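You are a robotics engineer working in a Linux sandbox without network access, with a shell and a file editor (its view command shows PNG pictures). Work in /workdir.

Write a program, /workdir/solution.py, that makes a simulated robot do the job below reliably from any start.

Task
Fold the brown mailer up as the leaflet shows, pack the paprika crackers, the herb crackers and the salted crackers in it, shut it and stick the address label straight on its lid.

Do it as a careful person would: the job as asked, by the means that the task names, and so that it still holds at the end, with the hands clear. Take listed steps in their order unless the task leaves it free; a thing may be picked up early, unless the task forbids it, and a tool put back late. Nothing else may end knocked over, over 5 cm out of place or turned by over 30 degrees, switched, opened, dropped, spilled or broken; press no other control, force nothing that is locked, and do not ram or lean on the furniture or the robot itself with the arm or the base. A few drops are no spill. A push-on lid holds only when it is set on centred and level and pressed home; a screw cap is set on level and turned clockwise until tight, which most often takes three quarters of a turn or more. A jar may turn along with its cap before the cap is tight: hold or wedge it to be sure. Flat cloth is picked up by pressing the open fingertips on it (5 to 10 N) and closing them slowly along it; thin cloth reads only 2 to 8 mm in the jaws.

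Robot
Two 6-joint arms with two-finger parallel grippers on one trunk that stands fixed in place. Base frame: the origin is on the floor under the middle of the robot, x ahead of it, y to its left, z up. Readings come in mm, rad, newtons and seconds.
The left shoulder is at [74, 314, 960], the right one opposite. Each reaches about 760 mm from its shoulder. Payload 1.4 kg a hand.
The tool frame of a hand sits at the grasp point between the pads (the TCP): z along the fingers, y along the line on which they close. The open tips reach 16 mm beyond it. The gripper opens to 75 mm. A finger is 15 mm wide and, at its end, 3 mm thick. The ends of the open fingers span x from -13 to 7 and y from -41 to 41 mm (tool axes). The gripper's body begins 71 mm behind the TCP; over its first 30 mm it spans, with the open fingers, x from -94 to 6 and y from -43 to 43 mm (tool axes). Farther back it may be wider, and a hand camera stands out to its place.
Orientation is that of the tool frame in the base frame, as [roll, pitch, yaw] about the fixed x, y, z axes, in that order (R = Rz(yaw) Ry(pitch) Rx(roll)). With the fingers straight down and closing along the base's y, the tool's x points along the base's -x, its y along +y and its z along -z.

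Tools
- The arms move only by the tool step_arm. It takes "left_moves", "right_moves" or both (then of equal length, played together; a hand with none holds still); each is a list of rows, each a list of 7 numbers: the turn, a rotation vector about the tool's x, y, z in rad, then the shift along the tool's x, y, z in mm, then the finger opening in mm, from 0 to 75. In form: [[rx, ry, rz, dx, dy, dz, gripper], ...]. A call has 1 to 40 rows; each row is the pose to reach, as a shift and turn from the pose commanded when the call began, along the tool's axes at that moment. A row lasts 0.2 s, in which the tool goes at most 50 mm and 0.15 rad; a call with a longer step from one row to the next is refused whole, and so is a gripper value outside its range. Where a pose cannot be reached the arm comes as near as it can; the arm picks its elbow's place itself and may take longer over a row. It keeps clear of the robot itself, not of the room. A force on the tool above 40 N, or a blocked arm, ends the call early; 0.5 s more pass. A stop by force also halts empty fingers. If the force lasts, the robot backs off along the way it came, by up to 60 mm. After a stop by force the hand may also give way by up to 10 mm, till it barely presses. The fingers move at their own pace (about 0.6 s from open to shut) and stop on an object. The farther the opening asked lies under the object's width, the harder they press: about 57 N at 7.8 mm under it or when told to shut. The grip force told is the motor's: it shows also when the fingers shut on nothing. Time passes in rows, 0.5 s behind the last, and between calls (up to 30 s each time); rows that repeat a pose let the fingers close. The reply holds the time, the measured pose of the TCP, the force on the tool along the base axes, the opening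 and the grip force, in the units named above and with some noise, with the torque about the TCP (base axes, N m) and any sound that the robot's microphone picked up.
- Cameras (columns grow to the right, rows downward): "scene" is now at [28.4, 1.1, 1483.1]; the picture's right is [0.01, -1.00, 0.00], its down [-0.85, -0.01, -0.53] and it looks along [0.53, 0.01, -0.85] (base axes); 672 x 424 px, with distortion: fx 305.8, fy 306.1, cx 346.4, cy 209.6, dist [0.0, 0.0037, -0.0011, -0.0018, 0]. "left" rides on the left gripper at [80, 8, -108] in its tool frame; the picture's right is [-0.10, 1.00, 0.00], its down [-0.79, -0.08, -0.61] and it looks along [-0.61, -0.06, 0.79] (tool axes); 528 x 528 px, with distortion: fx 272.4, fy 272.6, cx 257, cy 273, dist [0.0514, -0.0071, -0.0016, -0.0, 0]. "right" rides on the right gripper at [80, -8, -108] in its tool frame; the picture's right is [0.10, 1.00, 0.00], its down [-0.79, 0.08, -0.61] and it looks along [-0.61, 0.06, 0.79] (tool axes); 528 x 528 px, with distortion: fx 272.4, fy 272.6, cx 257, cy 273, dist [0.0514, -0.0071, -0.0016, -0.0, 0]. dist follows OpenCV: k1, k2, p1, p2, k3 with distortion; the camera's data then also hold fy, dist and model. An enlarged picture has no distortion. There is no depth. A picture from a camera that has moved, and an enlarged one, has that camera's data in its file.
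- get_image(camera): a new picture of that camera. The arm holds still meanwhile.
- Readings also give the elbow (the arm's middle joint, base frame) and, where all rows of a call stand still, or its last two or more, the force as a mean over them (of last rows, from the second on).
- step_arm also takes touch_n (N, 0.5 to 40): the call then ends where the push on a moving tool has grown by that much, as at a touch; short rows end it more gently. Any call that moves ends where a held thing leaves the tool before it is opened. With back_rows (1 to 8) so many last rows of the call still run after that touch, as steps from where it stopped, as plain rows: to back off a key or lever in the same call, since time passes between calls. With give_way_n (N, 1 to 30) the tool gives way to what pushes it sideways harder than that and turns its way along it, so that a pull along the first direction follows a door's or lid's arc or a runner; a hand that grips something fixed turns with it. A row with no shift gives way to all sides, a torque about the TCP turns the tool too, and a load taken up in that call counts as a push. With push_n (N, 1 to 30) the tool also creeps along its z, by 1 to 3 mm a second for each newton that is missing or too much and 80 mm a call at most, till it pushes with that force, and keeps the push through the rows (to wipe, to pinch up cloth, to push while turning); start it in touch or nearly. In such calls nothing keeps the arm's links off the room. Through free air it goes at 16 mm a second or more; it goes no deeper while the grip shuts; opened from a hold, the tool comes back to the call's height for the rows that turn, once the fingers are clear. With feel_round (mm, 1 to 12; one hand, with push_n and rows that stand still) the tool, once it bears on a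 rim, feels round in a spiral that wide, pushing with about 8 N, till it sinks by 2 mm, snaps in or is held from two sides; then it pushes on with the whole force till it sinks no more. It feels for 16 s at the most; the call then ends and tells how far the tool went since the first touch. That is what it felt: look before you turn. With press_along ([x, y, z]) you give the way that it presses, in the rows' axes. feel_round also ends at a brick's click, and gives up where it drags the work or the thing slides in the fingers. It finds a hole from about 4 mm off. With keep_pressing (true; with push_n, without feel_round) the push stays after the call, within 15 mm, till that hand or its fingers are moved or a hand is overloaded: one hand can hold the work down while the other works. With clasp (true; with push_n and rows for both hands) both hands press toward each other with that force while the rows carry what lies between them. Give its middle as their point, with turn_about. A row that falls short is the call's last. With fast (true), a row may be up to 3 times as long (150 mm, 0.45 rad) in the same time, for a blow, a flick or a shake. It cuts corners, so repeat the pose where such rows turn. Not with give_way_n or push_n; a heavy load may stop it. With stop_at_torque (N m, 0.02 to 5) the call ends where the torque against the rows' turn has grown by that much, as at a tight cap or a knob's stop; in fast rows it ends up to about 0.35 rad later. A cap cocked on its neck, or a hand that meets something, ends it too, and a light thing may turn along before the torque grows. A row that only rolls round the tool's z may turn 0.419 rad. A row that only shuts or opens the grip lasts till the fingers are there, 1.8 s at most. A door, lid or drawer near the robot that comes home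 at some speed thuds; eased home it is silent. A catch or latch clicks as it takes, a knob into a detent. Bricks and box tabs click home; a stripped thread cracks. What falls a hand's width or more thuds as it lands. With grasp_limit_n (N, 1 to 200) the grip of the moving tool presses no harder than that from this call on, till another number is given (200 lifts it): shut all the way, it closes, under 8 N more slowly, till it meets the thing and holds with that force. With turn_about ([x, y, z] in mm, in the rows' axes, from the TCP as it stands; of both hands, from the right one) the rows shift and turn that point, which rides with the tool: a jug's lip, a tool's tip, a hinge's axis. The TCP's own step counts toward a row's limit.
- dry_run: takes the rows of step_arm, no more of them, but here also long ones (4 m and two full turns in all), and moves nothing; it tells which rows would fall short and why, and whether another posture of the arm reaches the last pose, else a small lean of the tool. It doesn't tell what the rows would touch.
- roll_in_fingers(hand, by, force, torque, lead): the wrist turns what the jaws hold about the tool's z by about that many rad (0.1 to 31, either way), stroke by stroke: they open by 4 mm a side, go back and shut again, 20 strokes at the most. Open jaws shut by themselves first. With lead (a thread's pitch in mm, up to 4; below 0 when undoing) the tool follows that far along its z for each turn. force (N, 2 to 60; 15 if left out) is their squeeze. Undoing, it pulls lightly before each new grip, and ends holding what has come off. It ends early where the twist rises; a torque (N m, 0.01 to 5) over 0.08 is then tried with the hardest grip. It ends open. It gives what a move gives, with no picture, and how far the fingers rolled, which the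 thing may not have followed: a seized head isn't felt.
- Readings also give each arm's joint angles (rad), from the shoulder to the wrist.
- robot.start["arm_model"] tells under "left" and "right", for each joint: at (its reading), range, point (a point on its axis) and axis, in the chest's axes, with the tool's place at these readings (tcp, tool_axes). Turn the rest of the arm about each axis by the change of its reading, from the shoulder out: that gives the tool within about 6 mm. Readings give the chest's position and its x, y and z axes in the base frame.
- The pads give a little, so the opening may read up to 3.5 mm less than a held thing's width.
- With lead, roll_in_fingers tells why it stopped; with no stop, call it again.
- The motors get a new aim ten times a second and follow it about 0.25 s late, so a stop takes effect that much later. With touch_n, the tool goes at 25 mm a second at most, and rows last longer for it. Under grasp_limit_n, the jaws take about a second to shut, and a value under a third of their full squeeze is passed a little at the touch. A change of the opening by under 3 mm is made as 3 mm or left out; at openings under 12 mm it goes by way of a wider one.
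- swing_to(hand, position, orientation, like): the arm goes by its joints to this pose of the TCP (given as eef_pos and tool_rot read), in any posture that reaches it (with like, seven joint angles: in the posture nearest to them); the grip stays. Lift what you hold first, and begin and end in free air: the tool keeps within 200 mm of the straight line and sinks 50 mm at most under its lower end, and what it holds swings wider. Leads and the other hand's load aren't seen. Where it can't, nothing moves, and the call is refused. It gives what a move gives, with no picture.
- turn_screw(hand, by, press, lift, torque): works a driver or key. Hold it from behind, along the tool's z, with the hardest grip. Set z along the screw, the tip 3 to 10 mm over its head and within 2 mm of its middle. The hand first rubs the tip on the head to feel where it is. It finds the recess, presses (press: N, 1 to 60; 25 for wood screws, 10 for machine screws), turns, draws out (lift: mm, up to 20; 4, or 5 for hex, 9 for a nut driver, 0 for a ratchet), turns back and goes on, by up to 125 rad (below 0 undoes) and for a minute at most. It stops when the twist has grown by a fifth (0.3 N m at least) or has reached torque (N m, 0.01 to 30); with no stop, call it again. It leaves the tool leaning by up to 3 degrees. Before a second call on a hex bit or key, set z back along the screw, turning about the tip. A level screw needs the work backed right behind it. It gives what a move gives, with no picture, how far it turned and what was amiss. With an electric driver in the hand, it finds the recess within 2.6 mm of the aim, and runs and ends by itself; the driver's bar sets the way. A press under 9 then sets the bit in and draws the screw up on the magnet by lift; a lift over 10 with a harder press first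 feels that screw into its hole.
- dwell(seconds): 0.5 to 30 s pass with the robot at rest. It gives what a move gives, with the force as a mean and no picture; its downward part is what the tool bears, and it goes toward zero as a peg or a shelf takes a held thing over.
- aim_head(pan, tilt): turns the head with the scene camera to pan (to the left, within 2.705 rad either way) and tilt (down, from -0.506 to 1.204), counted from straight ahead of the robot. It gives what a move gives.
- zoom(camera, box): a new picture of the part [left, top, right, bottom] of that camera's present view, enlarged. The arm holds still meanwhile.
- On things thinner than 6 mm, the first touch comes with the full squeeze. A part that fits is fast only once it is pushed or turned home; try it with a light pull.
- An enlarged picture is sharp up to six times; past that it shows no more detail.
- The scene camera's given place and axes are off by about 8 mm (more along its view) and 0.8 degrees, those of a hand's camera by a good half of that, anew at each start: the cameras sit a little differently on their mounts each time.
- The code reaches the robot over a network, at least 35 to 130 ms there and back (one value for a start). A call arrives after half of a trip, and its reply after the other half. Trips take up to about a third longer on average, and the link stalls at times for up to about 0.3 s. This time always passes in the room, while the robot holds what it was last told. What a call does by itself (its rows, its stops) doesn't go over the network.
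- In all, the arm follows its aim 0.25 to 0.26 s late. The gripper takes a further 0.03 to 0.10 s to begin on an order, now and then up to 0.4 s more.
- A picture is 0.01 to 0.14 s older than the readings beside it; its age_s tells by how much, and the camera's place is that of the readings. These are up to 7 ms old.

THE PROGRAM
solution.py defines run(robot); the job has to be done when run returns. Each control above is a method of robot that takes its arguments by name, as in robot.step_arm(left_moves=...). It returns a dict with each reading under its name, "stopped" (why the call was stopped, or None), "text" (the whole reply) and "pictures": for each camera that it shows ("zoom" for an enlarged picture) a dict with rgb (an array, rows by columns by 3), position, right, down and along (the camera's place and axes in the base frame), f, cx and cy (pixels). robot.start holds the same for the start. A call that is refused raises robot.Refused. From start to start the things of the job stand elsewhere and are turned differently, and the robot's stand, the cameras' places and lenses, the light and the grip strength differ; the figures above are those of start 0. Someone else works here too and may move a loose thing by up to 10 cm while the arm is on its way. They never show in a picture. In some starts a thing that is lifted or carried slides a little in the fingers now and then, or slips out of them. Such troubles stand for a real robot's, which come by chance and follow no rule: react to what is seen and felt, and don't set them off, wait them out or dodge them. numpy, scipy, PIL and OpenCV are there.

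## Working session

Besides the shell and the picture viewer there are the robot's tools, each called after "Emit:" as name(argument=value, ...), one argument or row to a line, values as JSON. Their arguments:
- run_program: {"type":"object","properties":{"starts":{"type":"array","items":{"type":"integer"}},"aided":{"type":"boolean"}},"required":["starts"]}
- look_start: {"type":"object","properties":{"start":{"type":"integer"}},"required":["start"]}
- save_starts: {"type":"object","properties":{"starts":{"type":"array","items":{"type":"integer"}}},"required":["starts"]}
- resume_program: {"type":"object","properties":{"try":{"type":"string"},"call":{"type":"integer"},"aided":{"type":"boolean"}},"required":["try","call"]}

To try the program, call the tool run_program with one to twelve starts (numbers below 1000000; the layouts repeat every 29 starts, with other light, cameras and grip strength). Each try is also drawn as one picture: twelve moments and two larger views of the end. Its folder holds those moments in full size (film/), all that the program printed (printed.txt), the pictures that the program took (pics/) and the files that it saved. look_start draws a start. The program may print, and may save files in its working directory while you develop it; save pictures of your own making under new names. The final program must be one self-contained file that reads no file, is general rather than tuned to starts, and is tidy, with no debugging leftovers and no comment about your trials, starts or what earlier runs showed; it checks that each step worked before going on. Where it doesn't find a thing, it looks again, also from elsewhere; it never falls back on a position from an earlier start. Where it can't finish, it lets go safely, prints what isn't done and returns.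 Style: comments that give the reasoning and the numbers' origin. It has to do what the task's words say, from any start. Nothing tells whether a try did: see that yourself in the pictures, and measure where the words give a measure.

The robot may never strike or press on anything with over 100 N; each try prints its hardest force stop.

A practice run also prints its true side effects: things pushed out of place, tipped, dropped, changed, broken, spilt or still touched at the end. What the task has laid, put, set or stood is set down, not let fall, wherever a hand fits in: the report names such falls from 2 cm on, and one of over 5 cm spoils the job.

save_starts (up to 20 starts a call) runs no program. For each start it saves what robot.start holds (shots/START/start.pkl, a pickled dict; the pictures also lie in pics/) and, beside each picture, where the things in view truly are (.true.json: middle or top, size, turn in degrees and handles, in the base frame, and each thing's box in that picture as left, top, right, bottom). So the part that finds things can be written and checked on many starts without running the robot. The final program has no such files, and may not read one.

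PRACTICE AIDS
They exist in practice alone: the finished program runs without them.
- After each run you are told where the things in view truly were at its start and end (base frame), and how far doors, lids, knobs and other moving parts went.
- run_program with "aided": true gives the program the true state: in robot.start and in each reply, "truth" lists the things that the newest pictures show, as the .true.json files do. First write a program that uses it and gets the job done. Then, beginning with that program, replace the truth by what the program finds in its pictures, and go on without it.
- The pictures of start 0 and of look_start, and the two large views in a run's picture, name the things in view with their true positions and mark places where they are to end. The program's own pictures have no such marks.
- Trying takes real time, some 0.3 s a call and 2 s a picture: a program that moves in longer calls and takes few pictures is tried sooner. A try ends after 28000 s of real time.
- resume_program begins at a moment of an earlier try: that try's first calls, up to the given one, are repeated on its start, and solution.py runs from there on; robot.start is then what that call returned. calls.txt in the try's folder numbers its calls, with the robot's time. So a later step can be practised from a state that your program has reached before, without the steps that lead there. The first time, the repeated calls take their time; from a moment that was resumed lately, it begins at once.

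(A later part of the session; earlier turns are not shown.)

```bash
cd /workdir; cat m/c_motion.py m/f_plan.py
```

```text
# ------------------------------------------------------------------ moving

# A waypoint: fingertip point, tool axes, opening, and the force (N) and moment (N m) that
# the hand is to put on the card, all in the mailer's frame. None keeps what was before.
At = namedtuple('At', 'P R opening load')
# One row of a move: the joints to command, the true joints they lead to, the opening,
# on which side of its friction each joint sits (-1 to 1), and the load.
Row = namedtuple('Row', 'command q opening drag load')

# Friction stops each joint this far short of its command, and the motors act as springs
# (N m per rad); both come from comparing commands with readings.
FRICTION = np.radians([0.12, 0.71, 0.45, 0.33, 0.41, 0.28])
BACKLASH = np.radians([0.11, 0.03, 0, 0, 0, 0.03])  # by this the true joint trails its reading as well
STIFFNESS = np.array([80.0, 80, 80, 10, 10, 10])
NO_LOAD = np.zeros(6)


def at(P=None, R=None, opening=None, force=(0, 0, 0), moment=(0, 0, 0)):
    return At(None if P is None else np.asarray(P, float), R, opening, np.r_[force, moment].astype(float))


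def loaded(way, force=(0, 0, 0), moment=(0, 0, 0)):
    return at(*way[:3], force, moment)


def opened(way, opening):
    return way._replace(opening=opening)


def filled(way, last):
    return At(*(old if new is None else new for old, new in zip(last, way)))


def turned(way, R, about):
    return way._replace(P=about + R @ (way.P - about), R=R @ way.R)


def shifted(way, by):
    return way._replace(P=way.P + by)


def drawn_back(way, by, opening=None):
    return at(way.P - by * way.R[:, 2], way.R, way.opening if opening is None else opening)


def pressing(P, newtons):
    """Bear down on P in small steps; a sudden load would trip the force stop."""
    return [at(P, force=-f * Z) for f in np.linspace(0, newtons, int(newtons / 2.5) + 2)]


def read_joints(side, P, R):
    return inverse(side, np.asarray(P) + TIP * R[:, 2], R)[0]


def park_joints(side):
    """High, and out of the scene camera's view of the table."""
    return np.radians([8 * side, -5, 0, 58, 12 * side, 0])


def tcp_poses(side, q):
    P, R, _, _ = forward(side, q)
    return P - TIP * R[..., 2], R


def joint_steps(side, q0, q1):
    """Joint angles from q0 to q1 in as few rows as step_arm's limits (50 mm, 0.15 rad) allow."""
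    count = 1
    while True:
        q = np.linspace(q0, q1, count + 1)
        P, R = tcp_poses(side, q)
        over = max(norm(np.diff(P, axis=0)).max() / 48, norm(log_rot(transposed(R[:-1]) @ R[1:])).max() / 0.145,
                   np.abs(q[1] - q[0]).max() / 0.25)
        if over <= 1:
            return q[1:]
        count = max(count + 1, int(count * over))


class Arm:
    def __init__(self, side):
        self.side = side
        self.offset, self.sag, self.shift, self.tilt = np.zeros(6), np.zeros(6), np.zeros(3), np.eye(3)  # calibrated
        self.row = None  # the last row played
        self.burden = 0.0  # radius of what the hand carries
        self.lost = False  # a stop has reset the robot's command, so it is known only roughly

    def error(self, q):
        """True joint angles less those read."""
        return self.offset + self.sag * weight_torque(self.side, q)

    def to_room(self, points):
        """The arm's foot sits a little off its stated place."""
        return (points - shoulder(self.side)) @ self.tilt.T + shoulder(self.side) + self.shift

    def pose(self, q):
        P, R, _, _ = forward(self.side, q)
        return self.to_room(P), self.tilt @ R

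    def balls(self, q, opening):
        return self.to_room(arm_balls(self.side, q, opening))

    def solve(self, P, R):
        foot = shoulder(self.side)
        return inverse(self.side, (P - self.shift - foot) @ self.tilt + foot, self.tilt.T @ R)

    def rest_at(self, command, opening):
        self.row = Row(command, command + self.error(command), opening, np.zeros(6), NO_LOAD)

    def rows_to(self, last, q, opening, drag, load=NO_LOAD, wrench=NO_LOAD):
        """Rows that end truly at q; the command leads by friction and by the wrench's deflection."""
        P, _, points, axes = forward(self.side, q)
        torque = np.cross(axes, P - points) @ wrench[:3] / 1000 + axes @ wrench[3:]
        lead = (FRICTION + BACKLASH) * drag + torque / STIFFNESS - self.error(q)
        command = np.clip(q + lead, LOWEST + 0.005, HIGHEST - 0.005)
        return [Row(c, q, opening, drag, load) for c in joint_steps(self.side, last.command, command)]

    def joints_for(self, P, R):
        """Inverse kinematics that, at a joint's limit, keeps the point and gives up a little of the turn."""
        q, room = self.solve(P, R)
        if room < 0.07:
            def miss(joints):
                there, axes = self.pose(joints)
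                return np.r_[there - P, 30 * log_rot(axes @ R.T)]
            low, high = LOWEST + [0, 0, 0.5, 0, 0, 0] + 0.06, HIGHEST - 0.06
            fit = least_squares(miss, np.clip(q, low + 1e-3, high - 1e-3), bounds=(low, high), max_nfev=15)
            if norm(fit.fun[:3]) > 4 or norm(fit.fun[3:]) > 30 * np.radians(14):
                raise Trouble('a pose is out of reach')
            q = fit.x
        return q


class Hands:
    """Both arms, moved in the frame of the mailer, and the room that they have to keep clear of."""

    def __init__(self, robot):
        self.robot, self.reply = robot, robot.start
        self.arms = {hand: Arm(side) for hand, side in SIDE.items()}
        for hand, arm in self.arms.items():
            arm.rest_at(self.reading(hand), self.width(hand))
        self.table_z, self.edge_x = TABLE_Z, 0.0
        self.things = {}  # obstacles, as blocks
        self.angles = dict.fromkeys(list(PANELS)[1:], 0.0)
        self.place = np.zeros(3)  # x, y and turn of the mailer
        self.pitch = 0.0  # by this the mailer is tipped up about its back crease
        self.holds = dict.fromkeys(SIDE)  # the panel that each hand grips
        self.heard = ''

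    @property
    def origin(self):
        return np.array([*self.place[:2], self.table_z])

    @property
    def axes(self):
        return rot(Z, self.place[2])

    @property
    def edge_line(self):
        """A point of the table's edge and its direction, in the mailer's frame."""
        return self.axes[0] * (self.edge_x - self.place[0]), self.axes[1]

    def card(self):
        return (card_points(self.angles) - WALL_X * X) @ rot(Y, self.pitch).T + WALL_X * X

    def reading(self, hand):
        R = Rotation.from_euler('xyz', self.reply[hand + '_tool_rot']).as_matrix()
        return read_joints(SIDE[hand], self.reply[hand + '_eef_pos'], R)

    def width(self, hand):
        return self.reply[hand + '_grip_width']

    def aim(self, hand):
        """The waypoint that the hand was last sent to, without its load."""
        arm = self.arms[hand]
        return self.waypoint(hand, arm.row.q, arm.row.opening)

    def waypoint(self, hand, q, opening):
        P, R = self.arms[hand].pose(q)
        return at(self.axes.T @ (P - self.origin), self.axes.T @ R, opening)

    def joints_for(self, hand, way):
        return self.arms[hand].joints_for(self.origin + self.axes @ way.P, self.axes @ way.R)

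    def rows_along(self, hand, ways, step, turn):
        arm = self.arms[hand]
        rows, last = [arm.row], self.aim(hand)._replace(load=arm.row.load)
        for way in ways:
            way = filled(way, last)
            twist = log_rot(last.R.T @ way.R)
            count = int(np.ceil(max(1, norm(way.P - last.P) / step, norm(twist) / turn,
                                    norm(way.load[:3] - last.load[:3]) / 5)))
            for k in np.arange(1, count + 1) / count:
                q = self.joints_for(hand, at(last.P + k * (way.P - last.P), last.R @ exp_rot(k * twist)))
                drag = np.clip(rows[-1].drag + (q - rows[-1].q) / np.radians(0.08), -1, 1)
                load = last.load + k * (way.load - last.load)
                rows += arm.rows_to(rows[-1], q, way.opening, drag, load, (load.reshape(2, 3) @ self.axes.T).ravel())
            last = way
        return rows[1:]

    def go(self, ways, step=35, turn=0.11, **options):
        """Straight lines through each hand's waypoints, at most `step` mm and `turn` rad a row."""
        self.play({hand: self.rows_along(hand, way, step, turn) for hand, way in ways.items()}, **options)

    def play(self, rows, **options):
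        count = max(len(r) for r in rows.values())
        rows = {hand: r + r[-1:] * (count - len(r)) for hand, r in rows.items()}
        for start in range(0, count, 40):
            part = {hand: r[start:start + 40] for hand, r in rows.items()}
            for _ in range(4):
                part = self.send(part, options)
                if not part:
                    break
            else:
                raise Trouble('the move keeps being stopped')

    def send(self, rows, options):
        """One call of step_arm; returns the rows still to play if a harmless stop cut it short."""
        moves = {}
        for hand, part in rows.items():
            P, R = tcp_poses(SIDE[hand], np.array([row.command for row in [self.arms[hand].row] + part]))
            moves[hand + '_moves'] = np.c_[log_rot(R[0].T @ R[1:]), (P[1:] - P[0]) @ R[0],
                                           np.clip([row.opening for row in part], 0, 75)].tolist()
        began = self.reply['time']
        try:
            self.reply = self.robot.step_arm(**moves, **options)
        except self.robot.Refused as refusal:
            raise Trouble(f'a move was refused: {refusal}')
        self.heard += ' '.join(line for line in self.reply['text'].split('\n') if line.startswith('heard'))
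        stop = self.reply['stopped']
        if not stop:
            for hand, part in rows.items():
                self.arms[hand].row = part[-1]
                if any(key.startswith(hand + ' hand out of reach') for key in self.reply):
                    self.arms[hand].rest_at(self.reading(hand), part[-1].opening)
                    self.arms[hand].lost = True
            return None
        # Any stop resets both hands' commands to where they are. Find the row it came in.
        miss = sum(norm(np.array([row.q for row in part]) - self.true_joints(hand)) for hand, part in rows.items())
        done = int(np.argmin(miss[:max(1, int((self.reply['time'] - began) / 0.2))]))
        for hand, arm in self.arms.items():
            was = rows[hand][done] if hand in rows else arm.row
            arm.rest_at(self.reading(hand), was.opening)
            arm.lost = True
            rows[hand] = rows[hand][done:] if hand in rows else [was] * (len(miss) - done)
        if 'left the tool' not in stop:  # card sliding between open fingers is taken for a lost load
            raise Trouble(f'the arm was stopped: {stop}')
        for hand, arm in self.arms.items():
            lead_in = joint_steps(arm.side, arm.row.command, rows[hand][0].command)
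            rows[hand] = [rows[hand][0]._replace(command=c) for c in lead_in] + rows[hand][1:]
        count = min(40, max(len(r) for r in rows.values()))
        return {hand: (r + r[-1:] * count)[:count] for hand, r in rows.items()}

    def carry(self, hand, place, way=None):
        """Slide the mailer to a new place, by the hand that holds it at this waypoint."""
        way, steps = way or self.aim(hand), np.linspace(self.place - place, 0, 4)[1:]
        self.place = np.array(place)
        self.go({hand: [shifted(turned(way, rot(Z, turn), 0), [x, y, 0] @ self.axes) for x, y, turn in steps]}, 15, 0.05)

    def true_joints(self, hand):
        q = self.reading(hand)
        return q + self.arms[hand].error(q)

    def swing(self, hand, command):
        """An absolute move; after it the robot's command is known exactly again."""
        arm = self.arms[hand]
        P, R = tcp_poses(arm.side, command)
        self.reply = self.robot.swing_to(hand=hand, position=P.tolist(), like=robot_joints(arm.side, command),
                                         orientation=Rotation.from_matrix(R).as_euler('xyz').tolist())
        arm.rest_at(command, arm.row.opening)
        arm.lost = False

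    def room_gap(self, balls, table=True):
        """Least distance from arm balls to trunk, things and table (which the fingertips may touch)."""
        gaps = [block_gap(balls, block) for block in [TRUNK, *self.things.values()]]
        if table:
            top = Block(np.array([self.edge_x + 400, 0, self.table_z - 40]), np.eye(3), np.array([400, 900, 43]))
            gaps.append(np.where(NEAR_TIP, 99, block_gap(balls, top)))
        return (np.min(gaps, 0) - RADII).min(-1)

    def clearance(self, hand, q, opening, card):
        """Least distance from an arm in postures q to the room, the other arm and points of the card."""
        arm, second = self.arms[hand], self.arms[other(hand)]
        balls, card = arm.balls(q, opening), card @ self.axes.T + self.origin
        forearm = (norm(balls[..., -9:, None, :] - card[::5]).min(-1) - RADII[-9:]).min(-1)
        P, R = arm.pose(q)
        gaps = [self.room_gap(balls), arms_gap(balls, second.balls(second.row.q, second.row.opening)),
                hand_gap(P, R, opening, card), forearm]
        if arm.burden:
            gaps.append(norm(P[..., None, :] - card).min(-1) - arm.burden)
        return np.min(gaps, 0)

    def find_way(self, hand, goal, opening):
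        """Postures that lead to the goal: straight if that is clear, else over a few nearby ones."""
        side, start, card = SIDE[hand], self.arms[hand].row.q, self.card()
        along = np.linspace(0, 1, 14)[:, None]
        direct = self.clearance(hand, start + along * (goal - start), opening, card)
        if direct[1:-1].min() >= min(25, direct[0], direct[-1]) and direct[3:-3].min() > 15:
            return [goal]
        nodes = [start, goal, park_joints(side)]
        for q in (start, goal):
            P, R, _, _ = forward(side, q)
            near = [50 * Z, -60 * R[:, 2], 120 * Z - 30 * R[:, 2], 60 * Z + 70 * side * Y, 90 * Z - 70 * X,
                    200 * Z - 60 * X]
            joints, room = inverse(side, P + np.array(near), R)
            nodes += list(joints[room > 0.07])
        nodes = np.array(nodes)
        cost = np.zeros((len(nodes), len(nodes)))
        for i, j in zip(*np.triu_indices(len(nodes), 1)):
            q = nodes[i] + along * (nodes[j] - nodes[i])
            gap = self.clearance(hand, q, opening, card[::2])
            length = norm(np.diff(forward(side, q)[0], axis=0)).sum() + 60 * np.abs(nodes[j] - nodes[i]).max()
            cost[i, j] = 20 + length * (1 + np.mean(np.maximum(0, 25 - gap) ** 2) / 15 + 50 * (gap[1:-1].min() < 3))
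        onward = dijkstra(cost, directed=False, indices=1, return_predecessors=True)[1]
        way = [onward[0]]
        while way[-1] != 1:
            way.append(onward[way[-1]])
        return nodes[way]

    def transit_rows(self, hand, way):
        arm = self.arms[hand]
        goal = park_joints(arm.side) if way is None else self.joints_for(hand, way)
        opening = arm.row.opening if way is None or way.opening is None else way.opening
        rows = [arm.row]
        postures = self.find_way(hand, goal, max(opening, arm.row.opening))
        for k, q in enumerate(postures):
            rows += arm.rows_to(rows[-1], q, opening if k >= len(postures) - 2 else arm.row.opening,
                                np.sign(q - rows[-1].q))
        return rows[1:]

    def move(self, hand, way=None):
        """Bring a hand through free air to a waypoint, or with none to its parking place."""
        arm = self.arms[hand]
        self.play({hand: self.transit_rows(hand, way)})
        if arm.lost:
            try:
                self.swing(hand, arm.row.command)
            except self.robot.Refused:
                pass  # the next transit tries again

    def park(self):
        for hand, arm in self.arms.items():
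            if arm.lost or np.abs(arm.row.q - park_joints(arm.side)).max() > 0.1:
                self.move(hand)


def arms_gap(one, two):
    """Distance between two arms, less 10 mm for the corners that their balls leave out."""
    gaps = norm(one[..., FEW, None, :] - two[..., None, FEW, :]) - RADII[FEW, None] - RADII[FEW]
    return gaps.min((-1, -2)) - 10


# ------------------------------------------------------------------ planning

class Rehearsal:
    """Stands in for the job while some work is run through: it moves nothing and notes the poses."""

    def __init__(self, job):
        self.angles, self.holds = dict(job.angles), dict(job.holds)
        self.aims = {hand: job.aim(hand) for hand in SIDE if job.holds[hand]}
        self.moments = [dict(self.aims)]
        self.edge_line = -OVERHANG_AT * X, Y

    def aim(self, hand):
        return loaded(self.aims[hand])

    def move(self, hand, way=None):
        self.aims[hand] = at(opening=40)
        if way:
            self.go({hand: [way]})
        else:
            del self.aims[hand]

    def go(self, ways, *pace, **options):
        for k in range(max(len(way) for way in ways.values())):
            for hand, way in ways.items():
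                self.aims[hand] = filled(way[min(k, len(way) - 1)], self.aims[hand])
            noted = self.moments[-1]
            if any(hand not in noted or norm(way.P - noted[hand].P) + 60 * norm(way.R - noted[hand].R).max() > 12
                   for hand, way in self.aims.items()):
                self.moments.append(dict(self.aims))

    def release(self):
        self.aims, self.holds = {}, dict.fromkeys(SIDE)

    def look(self, *doubtful):
        """There is nothing to see in a rehearsal."""

    def expect_grip(self, hand, *limits):
        """Nor is there anything to feel."""


def shortfall(value, wanted):
    return np.maximum(0, wanted - value) ** 2


def best_place(job, work, places=None):
    """The place for the mailer at which work(job) has the most reach and room, and what is still lacking there."""
    rehearsal = Rehearsal(job)
    work(rehearsal)
    if places is not None:
        return cheapest(job, rehearsal, places)

    def on_table(where):
        return where[where[:, 0] - WALL_X * cos(where[:, 2]) - SIDE_Y * np.abs(sin(where[:, 2])) > job.edge_x]
    places = grid(np.arange(300, 481, 20), job.place[1] + np.arange(-120, 121, 20), np.arange(-50, 51, 10))
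    rough = cheapest(job, rehearsal, on_table(places))[0]
    return cheapest(job, rehearsal, on_table(np.vstack([rough + grid((-10, 0, 10), (-10, 0, 10), (-5, 0, 5)), job.place])))


def cheapest(job, rehearsal, places):
    def in_room(points, where):
        return np.c_[where[:, :2], np.full(len(where), job.table_z)][:, None] + points @ transposed(rot(Z, where[:, 2]))

    # The card has to stay 15 mm from other things, also on its way.
    cost = 0.05 * norm(places[:, :2] - job.place[:2]) + 0.2 * np.abs(places[:, 2] - job.place[2])
    for share, angles in ((0.35, job.angles), (0.7, job.angles), (1, job.angles), (1, rehearsal.angles)):
        card = in_room(card_points(angles, ['base'])[::4], job.place + share * (places - job.place))
        gap = np.min([block_gap(card, block).min(1) for block in job.things.values()], 0)
        cost += 2 * shortfall(gap, 15 * share) + 1000 * (gap < 0)
    # Joints should stay 0.3 rad from their limits.
    moments, joints = rehearsal.moments, {}
    used = {hand: np.array([hand in moment for moment in moments]) for hand in SIDE}
    ways = {hand: [moment[hand] for moment in moments if hand in moment] for hand in SIDE if used[hand].any()}
    kept = np.argsort(cost)[:600]
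    places, cost = places[kept], cost[kept]
    for hand, way in ways.items():
        joints[hand], room = job.arms[hand].solve(in_room(np.array([w.P for w in way]), places),
                                                  rot(Z, places[:, 2])[:, None] @ np.array([w.R for w in way]))
        cost += 3000 * shortfall(room.min(1), 0.3) + 3000 * shortfall(room.min(1), 0.1)
    # The arms' clearance is dear to compute, so the places are taken in the order of their cost so far.
    best = None, np.inf
    for batch in np.array_split(np.argsort(cost), len(cost) // 25 + 1):
        if cost[batch[0]] >= best[1]:
            break
        balls = {hand: job.arms[hand].balls(joints[hand][batch], [w.opening for w in way]) for hand, way in ways.items()}
        total = cost[batch] + sum(0.5 * shortfall(job.room_gap(b, table=False).min(1), 22) for b in balls.values())
        both = used['left'] & used['right']
        if both.any():
            total += 0.3 * shortfall(arms_gap(*(balls[hand][:, both[used[hand]]] for hand in SIDE)).min(1), 15)
        best = min(best, (places[batch[total.argmin()]], total.min()), key=lambda pair: pair[1])
    return best


def route(job, hand, stations):
    """Waypoints through (fingertip point, card points) stations that keep the hand clear and turn it little."""
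    leans = leaning(*(grid(range(40, 181, 20), (25, 40, 52), range(-180, 180, 20)) * [SIDE[hand], 1, 1]).T)
    turn = np.degrees(np.arccos(np.clip((leans.reshape(-1, 9) @ leans.reshape(-1, 9).T - 1) / 2, -1, 1)))
    total, came_from = np.zeros(len(leans)), []
    for P, card in stations:
        q, room = job.arms[hand].solve(job.origin + job.axes @ P, job.axes @ leans)
        gap = np.full(len(leans), -50.0)
        gap[room > 0.12] = job.clearance(hand, q[room > 0.12], 0, card[norm(card - P) < 150])
        onward = total[:, None] + turn ** 2 / 100 + turn / 10
        came_from.append(onward.argmin(0))
        total = onward.min(0) + shortfall(gap, 12)
    chosen = [total.argmin()]
    for before in came_from[:0:-1]:
        chosen.insert(0, before[chosen[0]])
    return [at(P, leans[k], 0) for (P, _), k in zip(stations, chosen)]
```

```bash
cd /workdir; cat m/g_walls.py m/h_sides.py
```

```text
# ------------------------------------------------------------------ grips

OVERHANG_AT = 45.0  # the table's edge lies this far in front of the base's middle when the blank is see-sawed


def wall_axes(end, angle):
    """Crease point, direction up the wall and inward normal of the front (-1) or the back (1) wall."""
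    return (np.array([end * WALL_X, 0, CARD / 2]), np.array([end * cos(angle), 0, sin(angle)]),
            np.array([-end * sin(angle), 0, cos(angle)]))


def wall_grip(hand, end, angle, y=45, lean=30, height=30):
    """Over a wall's top edge, the hand leaning to its own side."""
    s = SIDE[hand]
    crease, up, inward = wall_axes(end, angle)
    return at(crease + s * y * Y + height * up, frame(-cos(lean) * up - s * sin(lean) * Y, s * inward), 0)


def lid_grip(hand, panel, angles, up, y, slant, off=0):
    """On the lid or one of its flaps, `up` from the lid's crease; the fingers slant from that direction to the side."""
    s = SIDE[hand]
    R, t = folded({'back': 90, **angles})[panel]
    return at(R @ [LID_X + up, s * y, off] + t, frame(R @ [-cos(slant), -s * sin(slant), 0], -s * R[:, 2]), 0)


def take(job, hand, way, panel, opening=36, back=50, limits=()):
    """Come along the fingers' line with open jaws and grip a panel."""
    job.move(hand, drawn_back(way, back, opening))
    job.go({hand: [opened(way, opening)] + [way] * 3}, 15)
    job.expect_grip(hand, *limits)
    job.holds[hand] = panel


def let_go(job, hand, opening=30, back=50):
    way = job.aim(hand)
    job.go({hand: [way] + [opened(way, opening)] * 2 + [drawn_back(way, back, opening)]}, 20)
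    job.holds[hand] = None


def bear(job, hand, newtons=10):
    """The mailer weighs 0.6 N; it only stays put while a hand bears down on it."""
    job.go({hand: pressing(None, newtons)})


def bring(job, work):
    """Carry the mailer, by the hand that holds it, to where some work goes best."""
    place = best_place(job, work)[0]
    if np.abs(place - job.place).max() > 1:
        job.carry(next(hand for hand in SIDE if job.holds[hand]), place)


def bring_and(job, work):
    bring(job, work)
    work(job)


def take_front(job, hand):
    job.look('front')
    crease, up, _ = wall_axes(-1, job.angles['front'])
    way = wall_grip(hand, -1, 82)  # nearly upright: a hand in line with the leaning wall would come too near the trunk
    take(job, hand, shifted(way, (45 * up - 45 * wall_axes(-1, 82)[1]) * X), 'front', 44)
    job.go({hand: [wall_grip(hand, -1, 85)]}, 10)
    job.angles['front'] = 85


def hold_front(job, hand):
    """Have this hand hold the front wall, taking over from the other one if need be."""
    def take_over(job):
        let_go(job, other(hand))
        job.move(other(hand))
        take_front(job, hand)
    if 'front' not in job.holds.values():
        job.release()
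        lack = {h: best_place(job, lambda job: take_front(job, h), job.place[None])[1] for h in SIDE}
        take_front(job, hand if lack[hand] < lack[other(hand)] + 100 else other(hand))
    if not job.holds[hand]:
        bring_and(job, take_over)


# ------------------------------------------------------------------ front and back walls

def wing_grip(hand, back, droop):
    """On a lid wing with the back wall at an angle; `droop` keeps the hand's body above the card's plane."""
    return lid_grip(hand, hand + ' wing', {'back': back, hand + ' wing': droop}, 56, 100, 75)


def push_out(job, hand):
    """No finger gets under flat card, so both hands push the blank by its side flaps till it overhangs the table."""
    def behind(x, z, force=(0, 0, 0)):
        return {h: [at([x, s * 188, z], rot(Y, -12) @ DOWN, 0, force)] for h, s in SIDE.items()}
    x = max(job.edge_x + OVERHANG_AT, 292)  # any nearer, and the trunk is in the way
    if job.place[0] < x + 8:
        return
    places = grid(x, job.place[1] + np.array([-0.2, 0, 0.2]) * (job.place[0] - x), np.arange(-12, 13, 4))
    place = best_place(job, lambda job: grip_blank(job, hand), places)[0]
    for h, ways in behind(70, 50).items():
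        job.move(h, ways[0])
    job.expect_unmoved()
    job.go(behind(70, 12))
    job.go(behind(70, 1, -2 * Z), 3)
    job.go(behind(60, 1, (-1.5, 0, -2)), 4)
    job.place = place
    job.go(behind(60, 1, (-1.5, 0, -2)), 12)
    job.go(behind(68, 15))
    job.go(behind(75, 60))


def grip_blank(job, hand):
    """One hand see-saws the overhang, which lifts the lid's end; the other grips a wing there."""
    helper, s = other(hand), SIDE[hand]
    point, axis = job.edge_line
    finger = at([-98, -s * 30, CARD], rot(Y, 22) @ rot(X, s * 15) @ rot(Z, s * 90) @ DOWN, 0)

    def seesaw(by):
        return at(turned(finger, rot(axis, -by), point).P, force=-1.2 * Z)
    grip = turned(wing_grip(hand, 0, 28), rot(axis, -22), point)
    job.move(hand, drawn_back(grip, 60, 60))
    job.move(helper, shifted(finger, 40 * Z))
    job.go({helper: [shifted(finger, 8 * Z)]}, 15)
    job.go({helper: [finger, seesaw(11), seesaw(21)]}, 5)
    job.go({hand: [opened(grip, 60)] + [grip] * 3}, 20)
    job.expect_grip(hand)
    job.holds[hand] = hand + ' wing'
    job.go({helper: [at(seesaw(15).P + 15 * Z), shifted(finger, 60 * Z)]}, 20)


def dangling(way, pitch):
    """With the blank's front edge on the table and its far end lifted."""
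    return turned(way, rot(Y, -pitch), -114 * X)


def lid_fork(hand, back, droop, force=1.4, opening=24, up=66, y=70):
    """Open jaws round the lid's edge: they push it without fighting the crease's own path."""
    crease, along, inward = wall_axes(1, back)
    P = crease + (LID_X - WALL_X + up) * along + SIDE[hand] * y * Y + (opening - CARD) / 2 * inward
    return at(P, wing_grip(hand, back, droop).R, opening, force * inward)


def crease_back(job, hand):
    """The helper presses the base down while the wing is raised, and the back wall's crease gives way."""
    helper, s = other(hand), SIDE[hand]
    finger = at([0, -s * 25, 3], rot(Y, -18) @ rot(X, s * 25) @ rot(Z, s * 90) @ DOWN, 0)
    job.go({hand: [dangling(wing_grip(hand, 0, 28), 15)]})
    job.move(helper, shifted(finger, 80 * Z))
    job.go({helper: [shifted(finger, 38 * Z)]}, 15)
    job.go({helper: [at(dangling(finger, pitch).P, force=-f * Z)
                     for pitch, f in ((12, 1), (8, 3), (4, 4), (0, 5), (0, 9), (0, 13))],
            hand: [loaded(dangling(wing_grip(hand, back, 28), pitch), f * wall_axes(1, back)[2], -0.08 * f * Y)
                   for pitch, back, f in ((15, 0, 0), (10, 10, 1), (5, 21, 1), (0, 33, 1))]}, 10)
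    job.angles.update({'back': 24, 'lid': 8, hand + ' wing': 28})
    job.look()
    job.holds[hand] = None
    job.go({hand: [lid_fork(hand, 36, 22, y=88), lid_fork(hand, 38, 18)]}, 12)
    job.go({hand: [lid_fork(hand, 60, 14), lid_fork(hand, 90, 8), lid_fork(hand, 65, 15, 0.5), lid_fork(hand, 42, 22, 0)]})
    job.angles.update({'back': 44, 'lid': 2, hand + ' wing': 8})
    job.go({helper: [job.aim(helper), shifted(finger, 20 * Z)]})


def overfold_back(job, hand):
    """The lid sweeps over the base, so the helper holds the side flap down instead."""
    helper, s = other(hand), SIDE[hand]
    flap = at([-12, -s * 178, 3], rot(X, s * 22) @ rot(Z, s * 90) @ DOWN, 64)
    job.move(helper, shifted(flap, 25 * Z))
    job.go({helper: [shifted(flap, 8 * Z)]})
    job.go({helper: pressing(flap.P, 15)}, 4)
    job.go({hand: [lid_fork(hand, *way, up=76) for way in ((65, 15, 0.7), (90, 5), (115, -3), (141, -8))]})
    job.go({hand: [lid_fork(hand, 115, -3, 0.7), lid_fork(hand, 90, 8, 0.3), lid_fork(hand, 61, 20, 0, 36, y=105)]})
    job.go({helper: [flap, shifted(flap, 50 * Z)], hand: [drawn_back(job.aim(hand), 55)]}, 20)
    job.angles.update({'back': 61, 'lid': 0})


def raise_back(job):
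    job.release()
    job.park()
    job.look_afresh()
    hand = job.lead = 'left' if job.place[1] < 0 else 'right'  # the far hand has more room at the lid
    if job.angles['back'] < 15:
        push_out(job, hand)
        job.look()
        if job.place[0] > max(job.edge_x + OVERHANG_AT, 292) + 15:
            raise Trouble('the blank does not overhang the table')
        grip_blank(job, hand)
        job.carry(hand, best_place(job, lambda job: (crease_back(job, hand), overfold_back(job, hand)))[0],
                  dangling(wing_grip(hand, 0, 28), 15))
        crease_back(job, hand)
    else:
        fork = lid_fork(hand, job.angles['back'], 22, 0, 44)
        fork = shifted(fork, -20 * wall_axes(1, job.angles['back'])[2])
        job.move(hand, drawn_back(fork, 90))
        job.go({hand: [fork]}, 20)
    overfold_back(job, hand)
    job.look('back')


def front_grip(hand, front, pitch=0):
    return turned(wall_grip(hand, -1, front, 60, 38), rot(Y, pitch), WALL_X * X)


def lift_front(job, hand):
    """Pushing the creased back wall down by its wing tips the base up, and the other hand can grip the front wall."""
    helper, back = other(hand), job.angles['back']
    job.go({hand: [loaded(wing_grip(hand, *way), -Z) for way in ((45, 25), (back - 39, 28))]})
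    job.pitch, job.angles['back'] = 33, back - 6
    # The hand stands at 20 degrees to the flat wall, as its wrist cannot turn further.
    take(job, helper, shifted(front_grip(helper, 20, 36), -12 * wall_axes(-1, 56)[2]), 'front', 56, 60)
    let_go(job, hand, 24, 70)
    job.move(hand)
    job.go({helper: [loaded(front_grip(helper, *way), moment=0.2 * Y) for way in ((30, 30), (45, 20), (62, 10), (80, 0))]},
           20)
    job.pitch = 0
    job.angles.update(front=80, back=back)


def overfold_front(job, hand):
    job.go({hand: [loaded(front_grip(hand, front), -2.5 * Z, 0.2 * Y) for front in np.linspace(90, 134, 5)]})
    job.go({hand: [front_grip(hand, front) for front in (120, 105, 85)]})
    job.angles['front'] = 85


def raise_front(job):
    hand = job.lead
    if job.angles['front'] < 25:
        job.release()
        take(job, hand, wing_grip(hand, job.angles['back'], 20), hand + ' wing', back=60)
        bring_and(job, lambda job: lift_front(job, hand))
    else:
        hold_front(job, other(hand))
    bring_and(job, lambda job: overfold_front(job, other(hand)))


# ------------------------------------------------------------------ ears and side walls

def push_ear(job, hand, ear):
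    """A fingertip sweeps the ear to 155 degrees, from where it springs back to about 78."""
    s, x = SIDE[hand], 74.5 if 'back' in ear else -74.5
    flat = ['base', ear] + [f'{h} {part}' for h in SIDE for part in ('outer', 'top', 'inner')
                            if job.angles[h + ' outer'] < 10]

    def station(angle, behind=5, aside=(0, 0, 0)):
        angles = {**job.angles, ear: angle}
        R, t = folded(angles)[ear]
        P = np.maximum(R @ [x, s * 133, -behind] + t, [-np.inf, -np.inf, 15]) + aside
        return P, np.vstack([card_points(angles, flat), (COVER[ear] + 10 * Z) @ R.T + t])
    ways = route(job, hand, [station(0, 26, (0, s * 40, 40)), station(0, 24)]
                 + [station(angle) for angle in (0, 25, 50, 75, 100, 120, 140, 155, 130, 100)]
                 + [station(85, 18), station(85, 18, (0, s * 30, 30))])
    job.move(hand, ways[0])
    job.go({hand: ways[1:10]}, 12)
    job.go({hand: ways[10:]}, 20)
    job.angles[ear] = 76


def fold_ears(job, hand):
    def typical_poses(job):
        for x, y, z, toward, tilt, spin in ((80, 173, 60, 80, 40, 10), (75, 133, 20, 80, 45, 10), (35, 70, 25, 135, 55, 25),
                                            (-70, 133, 20, 120, 55, -80), (-30, 65, 20, 85, 55, -90)):
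            job.move(hand, at([x, s * y, z], leaning(s * toward, tilt, s * spin), 0))
    s, ears = SIDE[hand], (hand + ' back ear', hand + ' front ear')
    hold_front(job, other(hand))
    bring(job, typical_poses)
    bear(job, other(hand))
    for ear in ears:
        job.look(*ears)
        if job.angles[ear] < EAR_IN:
            push_ear(job, hand, ear)
    job.move(hand)
    job.look(*ears)


def flap_point(s, angle, behind=3):
    """Just outside a side flap that stands at this angle, 102 mm from its crease."""
    return np.array([0, s * (SIDE_Y + 102 * cos(angle) + behind * sin(angle)),
                     CARD / 2 + 102 * sin(angle) - behind * cos(angle)])


def lift_flap(job, hand):
    """The holder rolls the mailer so that a fingertip gets under the side flap, which then creases it."""
    s, holder = SIDE[hand], other(hand)
    job.look()
    level, R = job.aim(holder), rot(X, -s * 48) @ rot(Y, -15) @ DOWN
    job.move(hand, at([0, s * 250, 80], R, 0))
    job.go({holder: [turned(level, rot(X, s * 11), -s * 110 * Y)]})
    job.go({hand: [at([0, s * y, z]) for y, z in ((242, 45), (232, 9), (198, 9))]}, 15)
    job.go({hand: [at(flap_point(s, angle, 5)) for angle in (15, 25, 35)],
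            holder: [level, at(force=-3 * Z), at(force=-6 * Z)]}, 20)
    job.go({hand: [at(flap_point(s, angle, 5)) for angle in (45, 60, 75, 90, 98)]}, 15)
    job.go({hand: [at(flap_point(s, angle, 5)) for angle in (85, 70, 55, 42)] + [at([0, s * 220, 85])]}, 25)
    job.angles[hand + ' outer'] = 42


def raise_flap(job, hand):
    hold_front(job, other(hand))
    bring_and(job, lambda job: lift_flap(job, hand))
    job.move(hand)
    job.look(hand + ' outer')


def straddle(s, P, tilt, opening, force=(0, 0, 0), lean=30):
    """Jaws across a side wall, the inner fingertip at P."""
    R = rot(X, -s * tilt) @ rot(Y, -lean) @ DOWN
    return at(P + R[:, 1] * s * opening / 2 - 5 * X, R, opening, force)


def inner_point(s, angle, x=0):
    """On the inner wall, as it rolls over the top of the upright outer one."""
    return np.array([x, s * (96 - 45 * sin(angle) + 3 * cos(angle)), 60 + 45 * cos(angle) + 3 * sin(angle)])


def inward_and_down(s, angle):
    return -2.5 * np.array([0, s * cos(angle), sin(angle)])


def stand_flap_up(job, hand, ahead=0):
    """Push the flap upright; the jaws open on the way, for the outer finger will back the wall."""
    s, start = SIDE[hand], job.angles[hand + ' outer'] - 12

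    def push(angle, tilt, opening):
        return straddle(s, flap_point(s, angle), tilt, opening, lean=15 + min(angle, 90) / 6)
    job.move(hand, drawn_back(push(start, 48, 0), 50))
    job.go({hand: [push(start, 48, 0)]}, 20)
    job.go({hand: [shifted(push(angle, tilt, opening), -X * min(ahead, angle - 30)) for angle, tilt, opening in (
        (50, 40, 0), (62, 35, 14), (70, 35, 28), (78, 35, 42), (86, 35, 56), (92, 35, 56))]}, 15)


def fold_inner_down(job, hand):
    """The inner finger takes the inner wall down while the outer one holds the outer wall against it."""
    s = SIDE[hand]
    job.go({hand: [straddle(s, np.array([0, s * y, z]), tilt, (outside - y) / cos(tilt), -2 * Z) for y, z, tilt, outside in (
        (54, 46, 8, 106), (59, 36, 5, 104), (65, 26, 2, 102), (69, 22, 0, 102), (73, 20, 0, 102), (77, 19, 0, 102))]}, 5)


def seat(job, hand):
    """Squeeze the double wall flat, then drag the inner wall down by friction till its tabs click into the base."""
    s = SIDE[hand]

    def pinch(z, opening, newtons=0):
        return at([-5, s * 94, z], None, opening, -newtons * Z)
    job.go({hand: [pinch(15, 0)] * 6 + [pinch(17, 7)] * 4})
    job.go({hand: [pinch(13, 7, 12)] * 3 + [pinch(10, 7, 16)] * 4}, 3)
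    job.go({hand: [pinch(14, 7)] * 2 + [pinch(14, 14)] * 2 + [pinch(14, 36)] * 2 + [pinch(85, 36)]})
    job.angles.update({hand + ' ' + part: 90 for part in ('outer', 'top', 'inner', 'front ear', 'back ear')},
                      front=87, back=87)
    # The wall's top still slopes; pressing on it sends the tabs right home.
    top = np.array([-10, s * 93, 59])
    job.go({hand: [at(top + 21 * Z, rot(Y, -15) @ rot(Z, s * 45) @ DOWN, 0), at(top + 9 * Z)]})
    job.go({hand: pressing(top, 16) + [at(force=-16 * Z)]}, 3)
    job.go({hand: [at(top + 3 * Z)] * 2 + [at(top + 40 * Z)]}, 15)


def pull_lid_upright(job, hand):
    """Hold the lid, and with it the back wall upright and the base down."""
    back = job.angles['back']
    grip = wall_grip(hand, 1, back, 72, 62, 105)
    grip = grip._replace(R=rot(Y, min(0, back - 78)) @ grip.R)  # the hand cannot lean back as far as the lid does
    take(job, hand, grip, 'lid', 70, 90)
    foot = (grip.P - 105 * wall_axes(1, max(back, 78))[1]) * [1, 0, 1]
    job.go({hand: [loaded(shifted(turned(grip, rot(Y, share * (max(back, 78) - 91)), foot), wall_axes(1, 0)[0] - foot), -f * Z)
                   for share, f in ((0.3, 2), (0.6, 4), (1, 6), (1, 8))]}, 5)
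    job.angles['back'] = 87
    job.look()


def roll_first_side(job, hand):
    """The front wall still leans, and its ear lies under the inner wall's way; so the free finger pushes it upright."""
    s = SIDE[hand]

    def twist(angle, x, second, heading, push=0):
        first, second = inner_point(s, angle, x), np.multiply(second, [1, s, 1])
        y, z = unit(second - first), np.multiply(heading, [1, s, 1])
        opening = min(75, norm(second - first))
        return at(first + y * opening / 2, frame(z - y * (y @ z), s * y), opening, inward_and_down(s, angle) + push * X)
    pull_lid_upright(job, other(hand))
    stand_flap_up(job, hand, 28)
    job.go({hand: [twist(15, -35, (-70, 142, 72), (0.5, -0.5, -0.7)), twist(30, -35, (-95, 110, 72), (0.5, -0.4, -0.7)),
                   twist(50, -35, (-103, 84, 68), (0.4, -0.3, -0.8)), twist(75, -35, (-103, 72, 46), (0.4, -0.25, -0.8))]},
           10)
    job.go({hand: [twist(75, -18, (-52, 78, 46), (0.5, -0.25, -0.8), 2.5), twist(88, -18, (-52, 78, 43), (0.5, -0.2, -0.8), 2.5),
                   twist(100, -18, (-52, 78, 40), (0.5, -0.1, -0.9), 2.5)]}, 6)
    job.go({hand: [twist(100, -22, (-72, 84, 42), (0.5, -0.1, -0.9)), twist(100, -22, (-68, 108, 42), (0.5, -0.1, -0.9)),
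                   twist(100, -18, (-36, 121, 42), (0.5, -0.15, -0.85)), twist(100, -5, (-5, 110, 45), (0.5, -0.15, -0.85))]},
           12)
    fold_inner_down(job, hand)
    seat(job, hand)


def take_side(job, hand):
    take(job, hand, at([-8, SIDE[hand] * 95, 28], rot(Y, -25) @ DOWN, 0), 'side', 40, 60, (6.5, 13))


def roll_second_side(job, hand):
    s = SIDE[hand]
    bear(job, other(hand))
    job.look(hand + ' outer')
    stand_flap_up(job, hand)
    job.go({hand: [straddle(s, inner_point(s, angle), 35 - angle / 4, 56, inward_and_down(s, angle))
                   for angle in (15, 30, 45, 60, 75, 90, 100)]}, 10)
    fold_inner_down(job, hand)
    seat(job, hand)


def roll_side(job):
    """Roll one more side wall over; the first is the one that has more room."""
    todo = [hand for hand in SIDE if not job.rolled(hand)]
    job.heard = ''
    if len(todo) == 2:
        if 'front' not in job.holds.values():
            hold_front(job, job.lead)
        holder = 'left' if job.holds['left'] else 'right'

        def work(job, hand):
            let_go(job, holder)
            job.move(holder)
            job.look('back', hand + ' outer')
            roll_first_side(job, hand)
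        plans = {hand: best_place(job, lambda job: work(job, hand)) for hand in SIDE}
        hand = min(SIDE, key=lambda hand: plans[hand][1])
        job.carry(holder, plans[hand][0])
        work(job, hand)
    else:
        hand = todo[0]
        if job.holds[other(hand)] != 'side':
            if job.holds[other(hand)]:
                job.release()
            take_side(job, other(hand))
        if job.holds[hand]:
            let_go(job, hand, 60, 80)
            job.move(hand)
        bring_and(job, lambda job: roll_second_side(job, hand))
    job.clicked[hand] = 'click' in job.heard
    job.look(hand + ' outer', hand + ' top')
```

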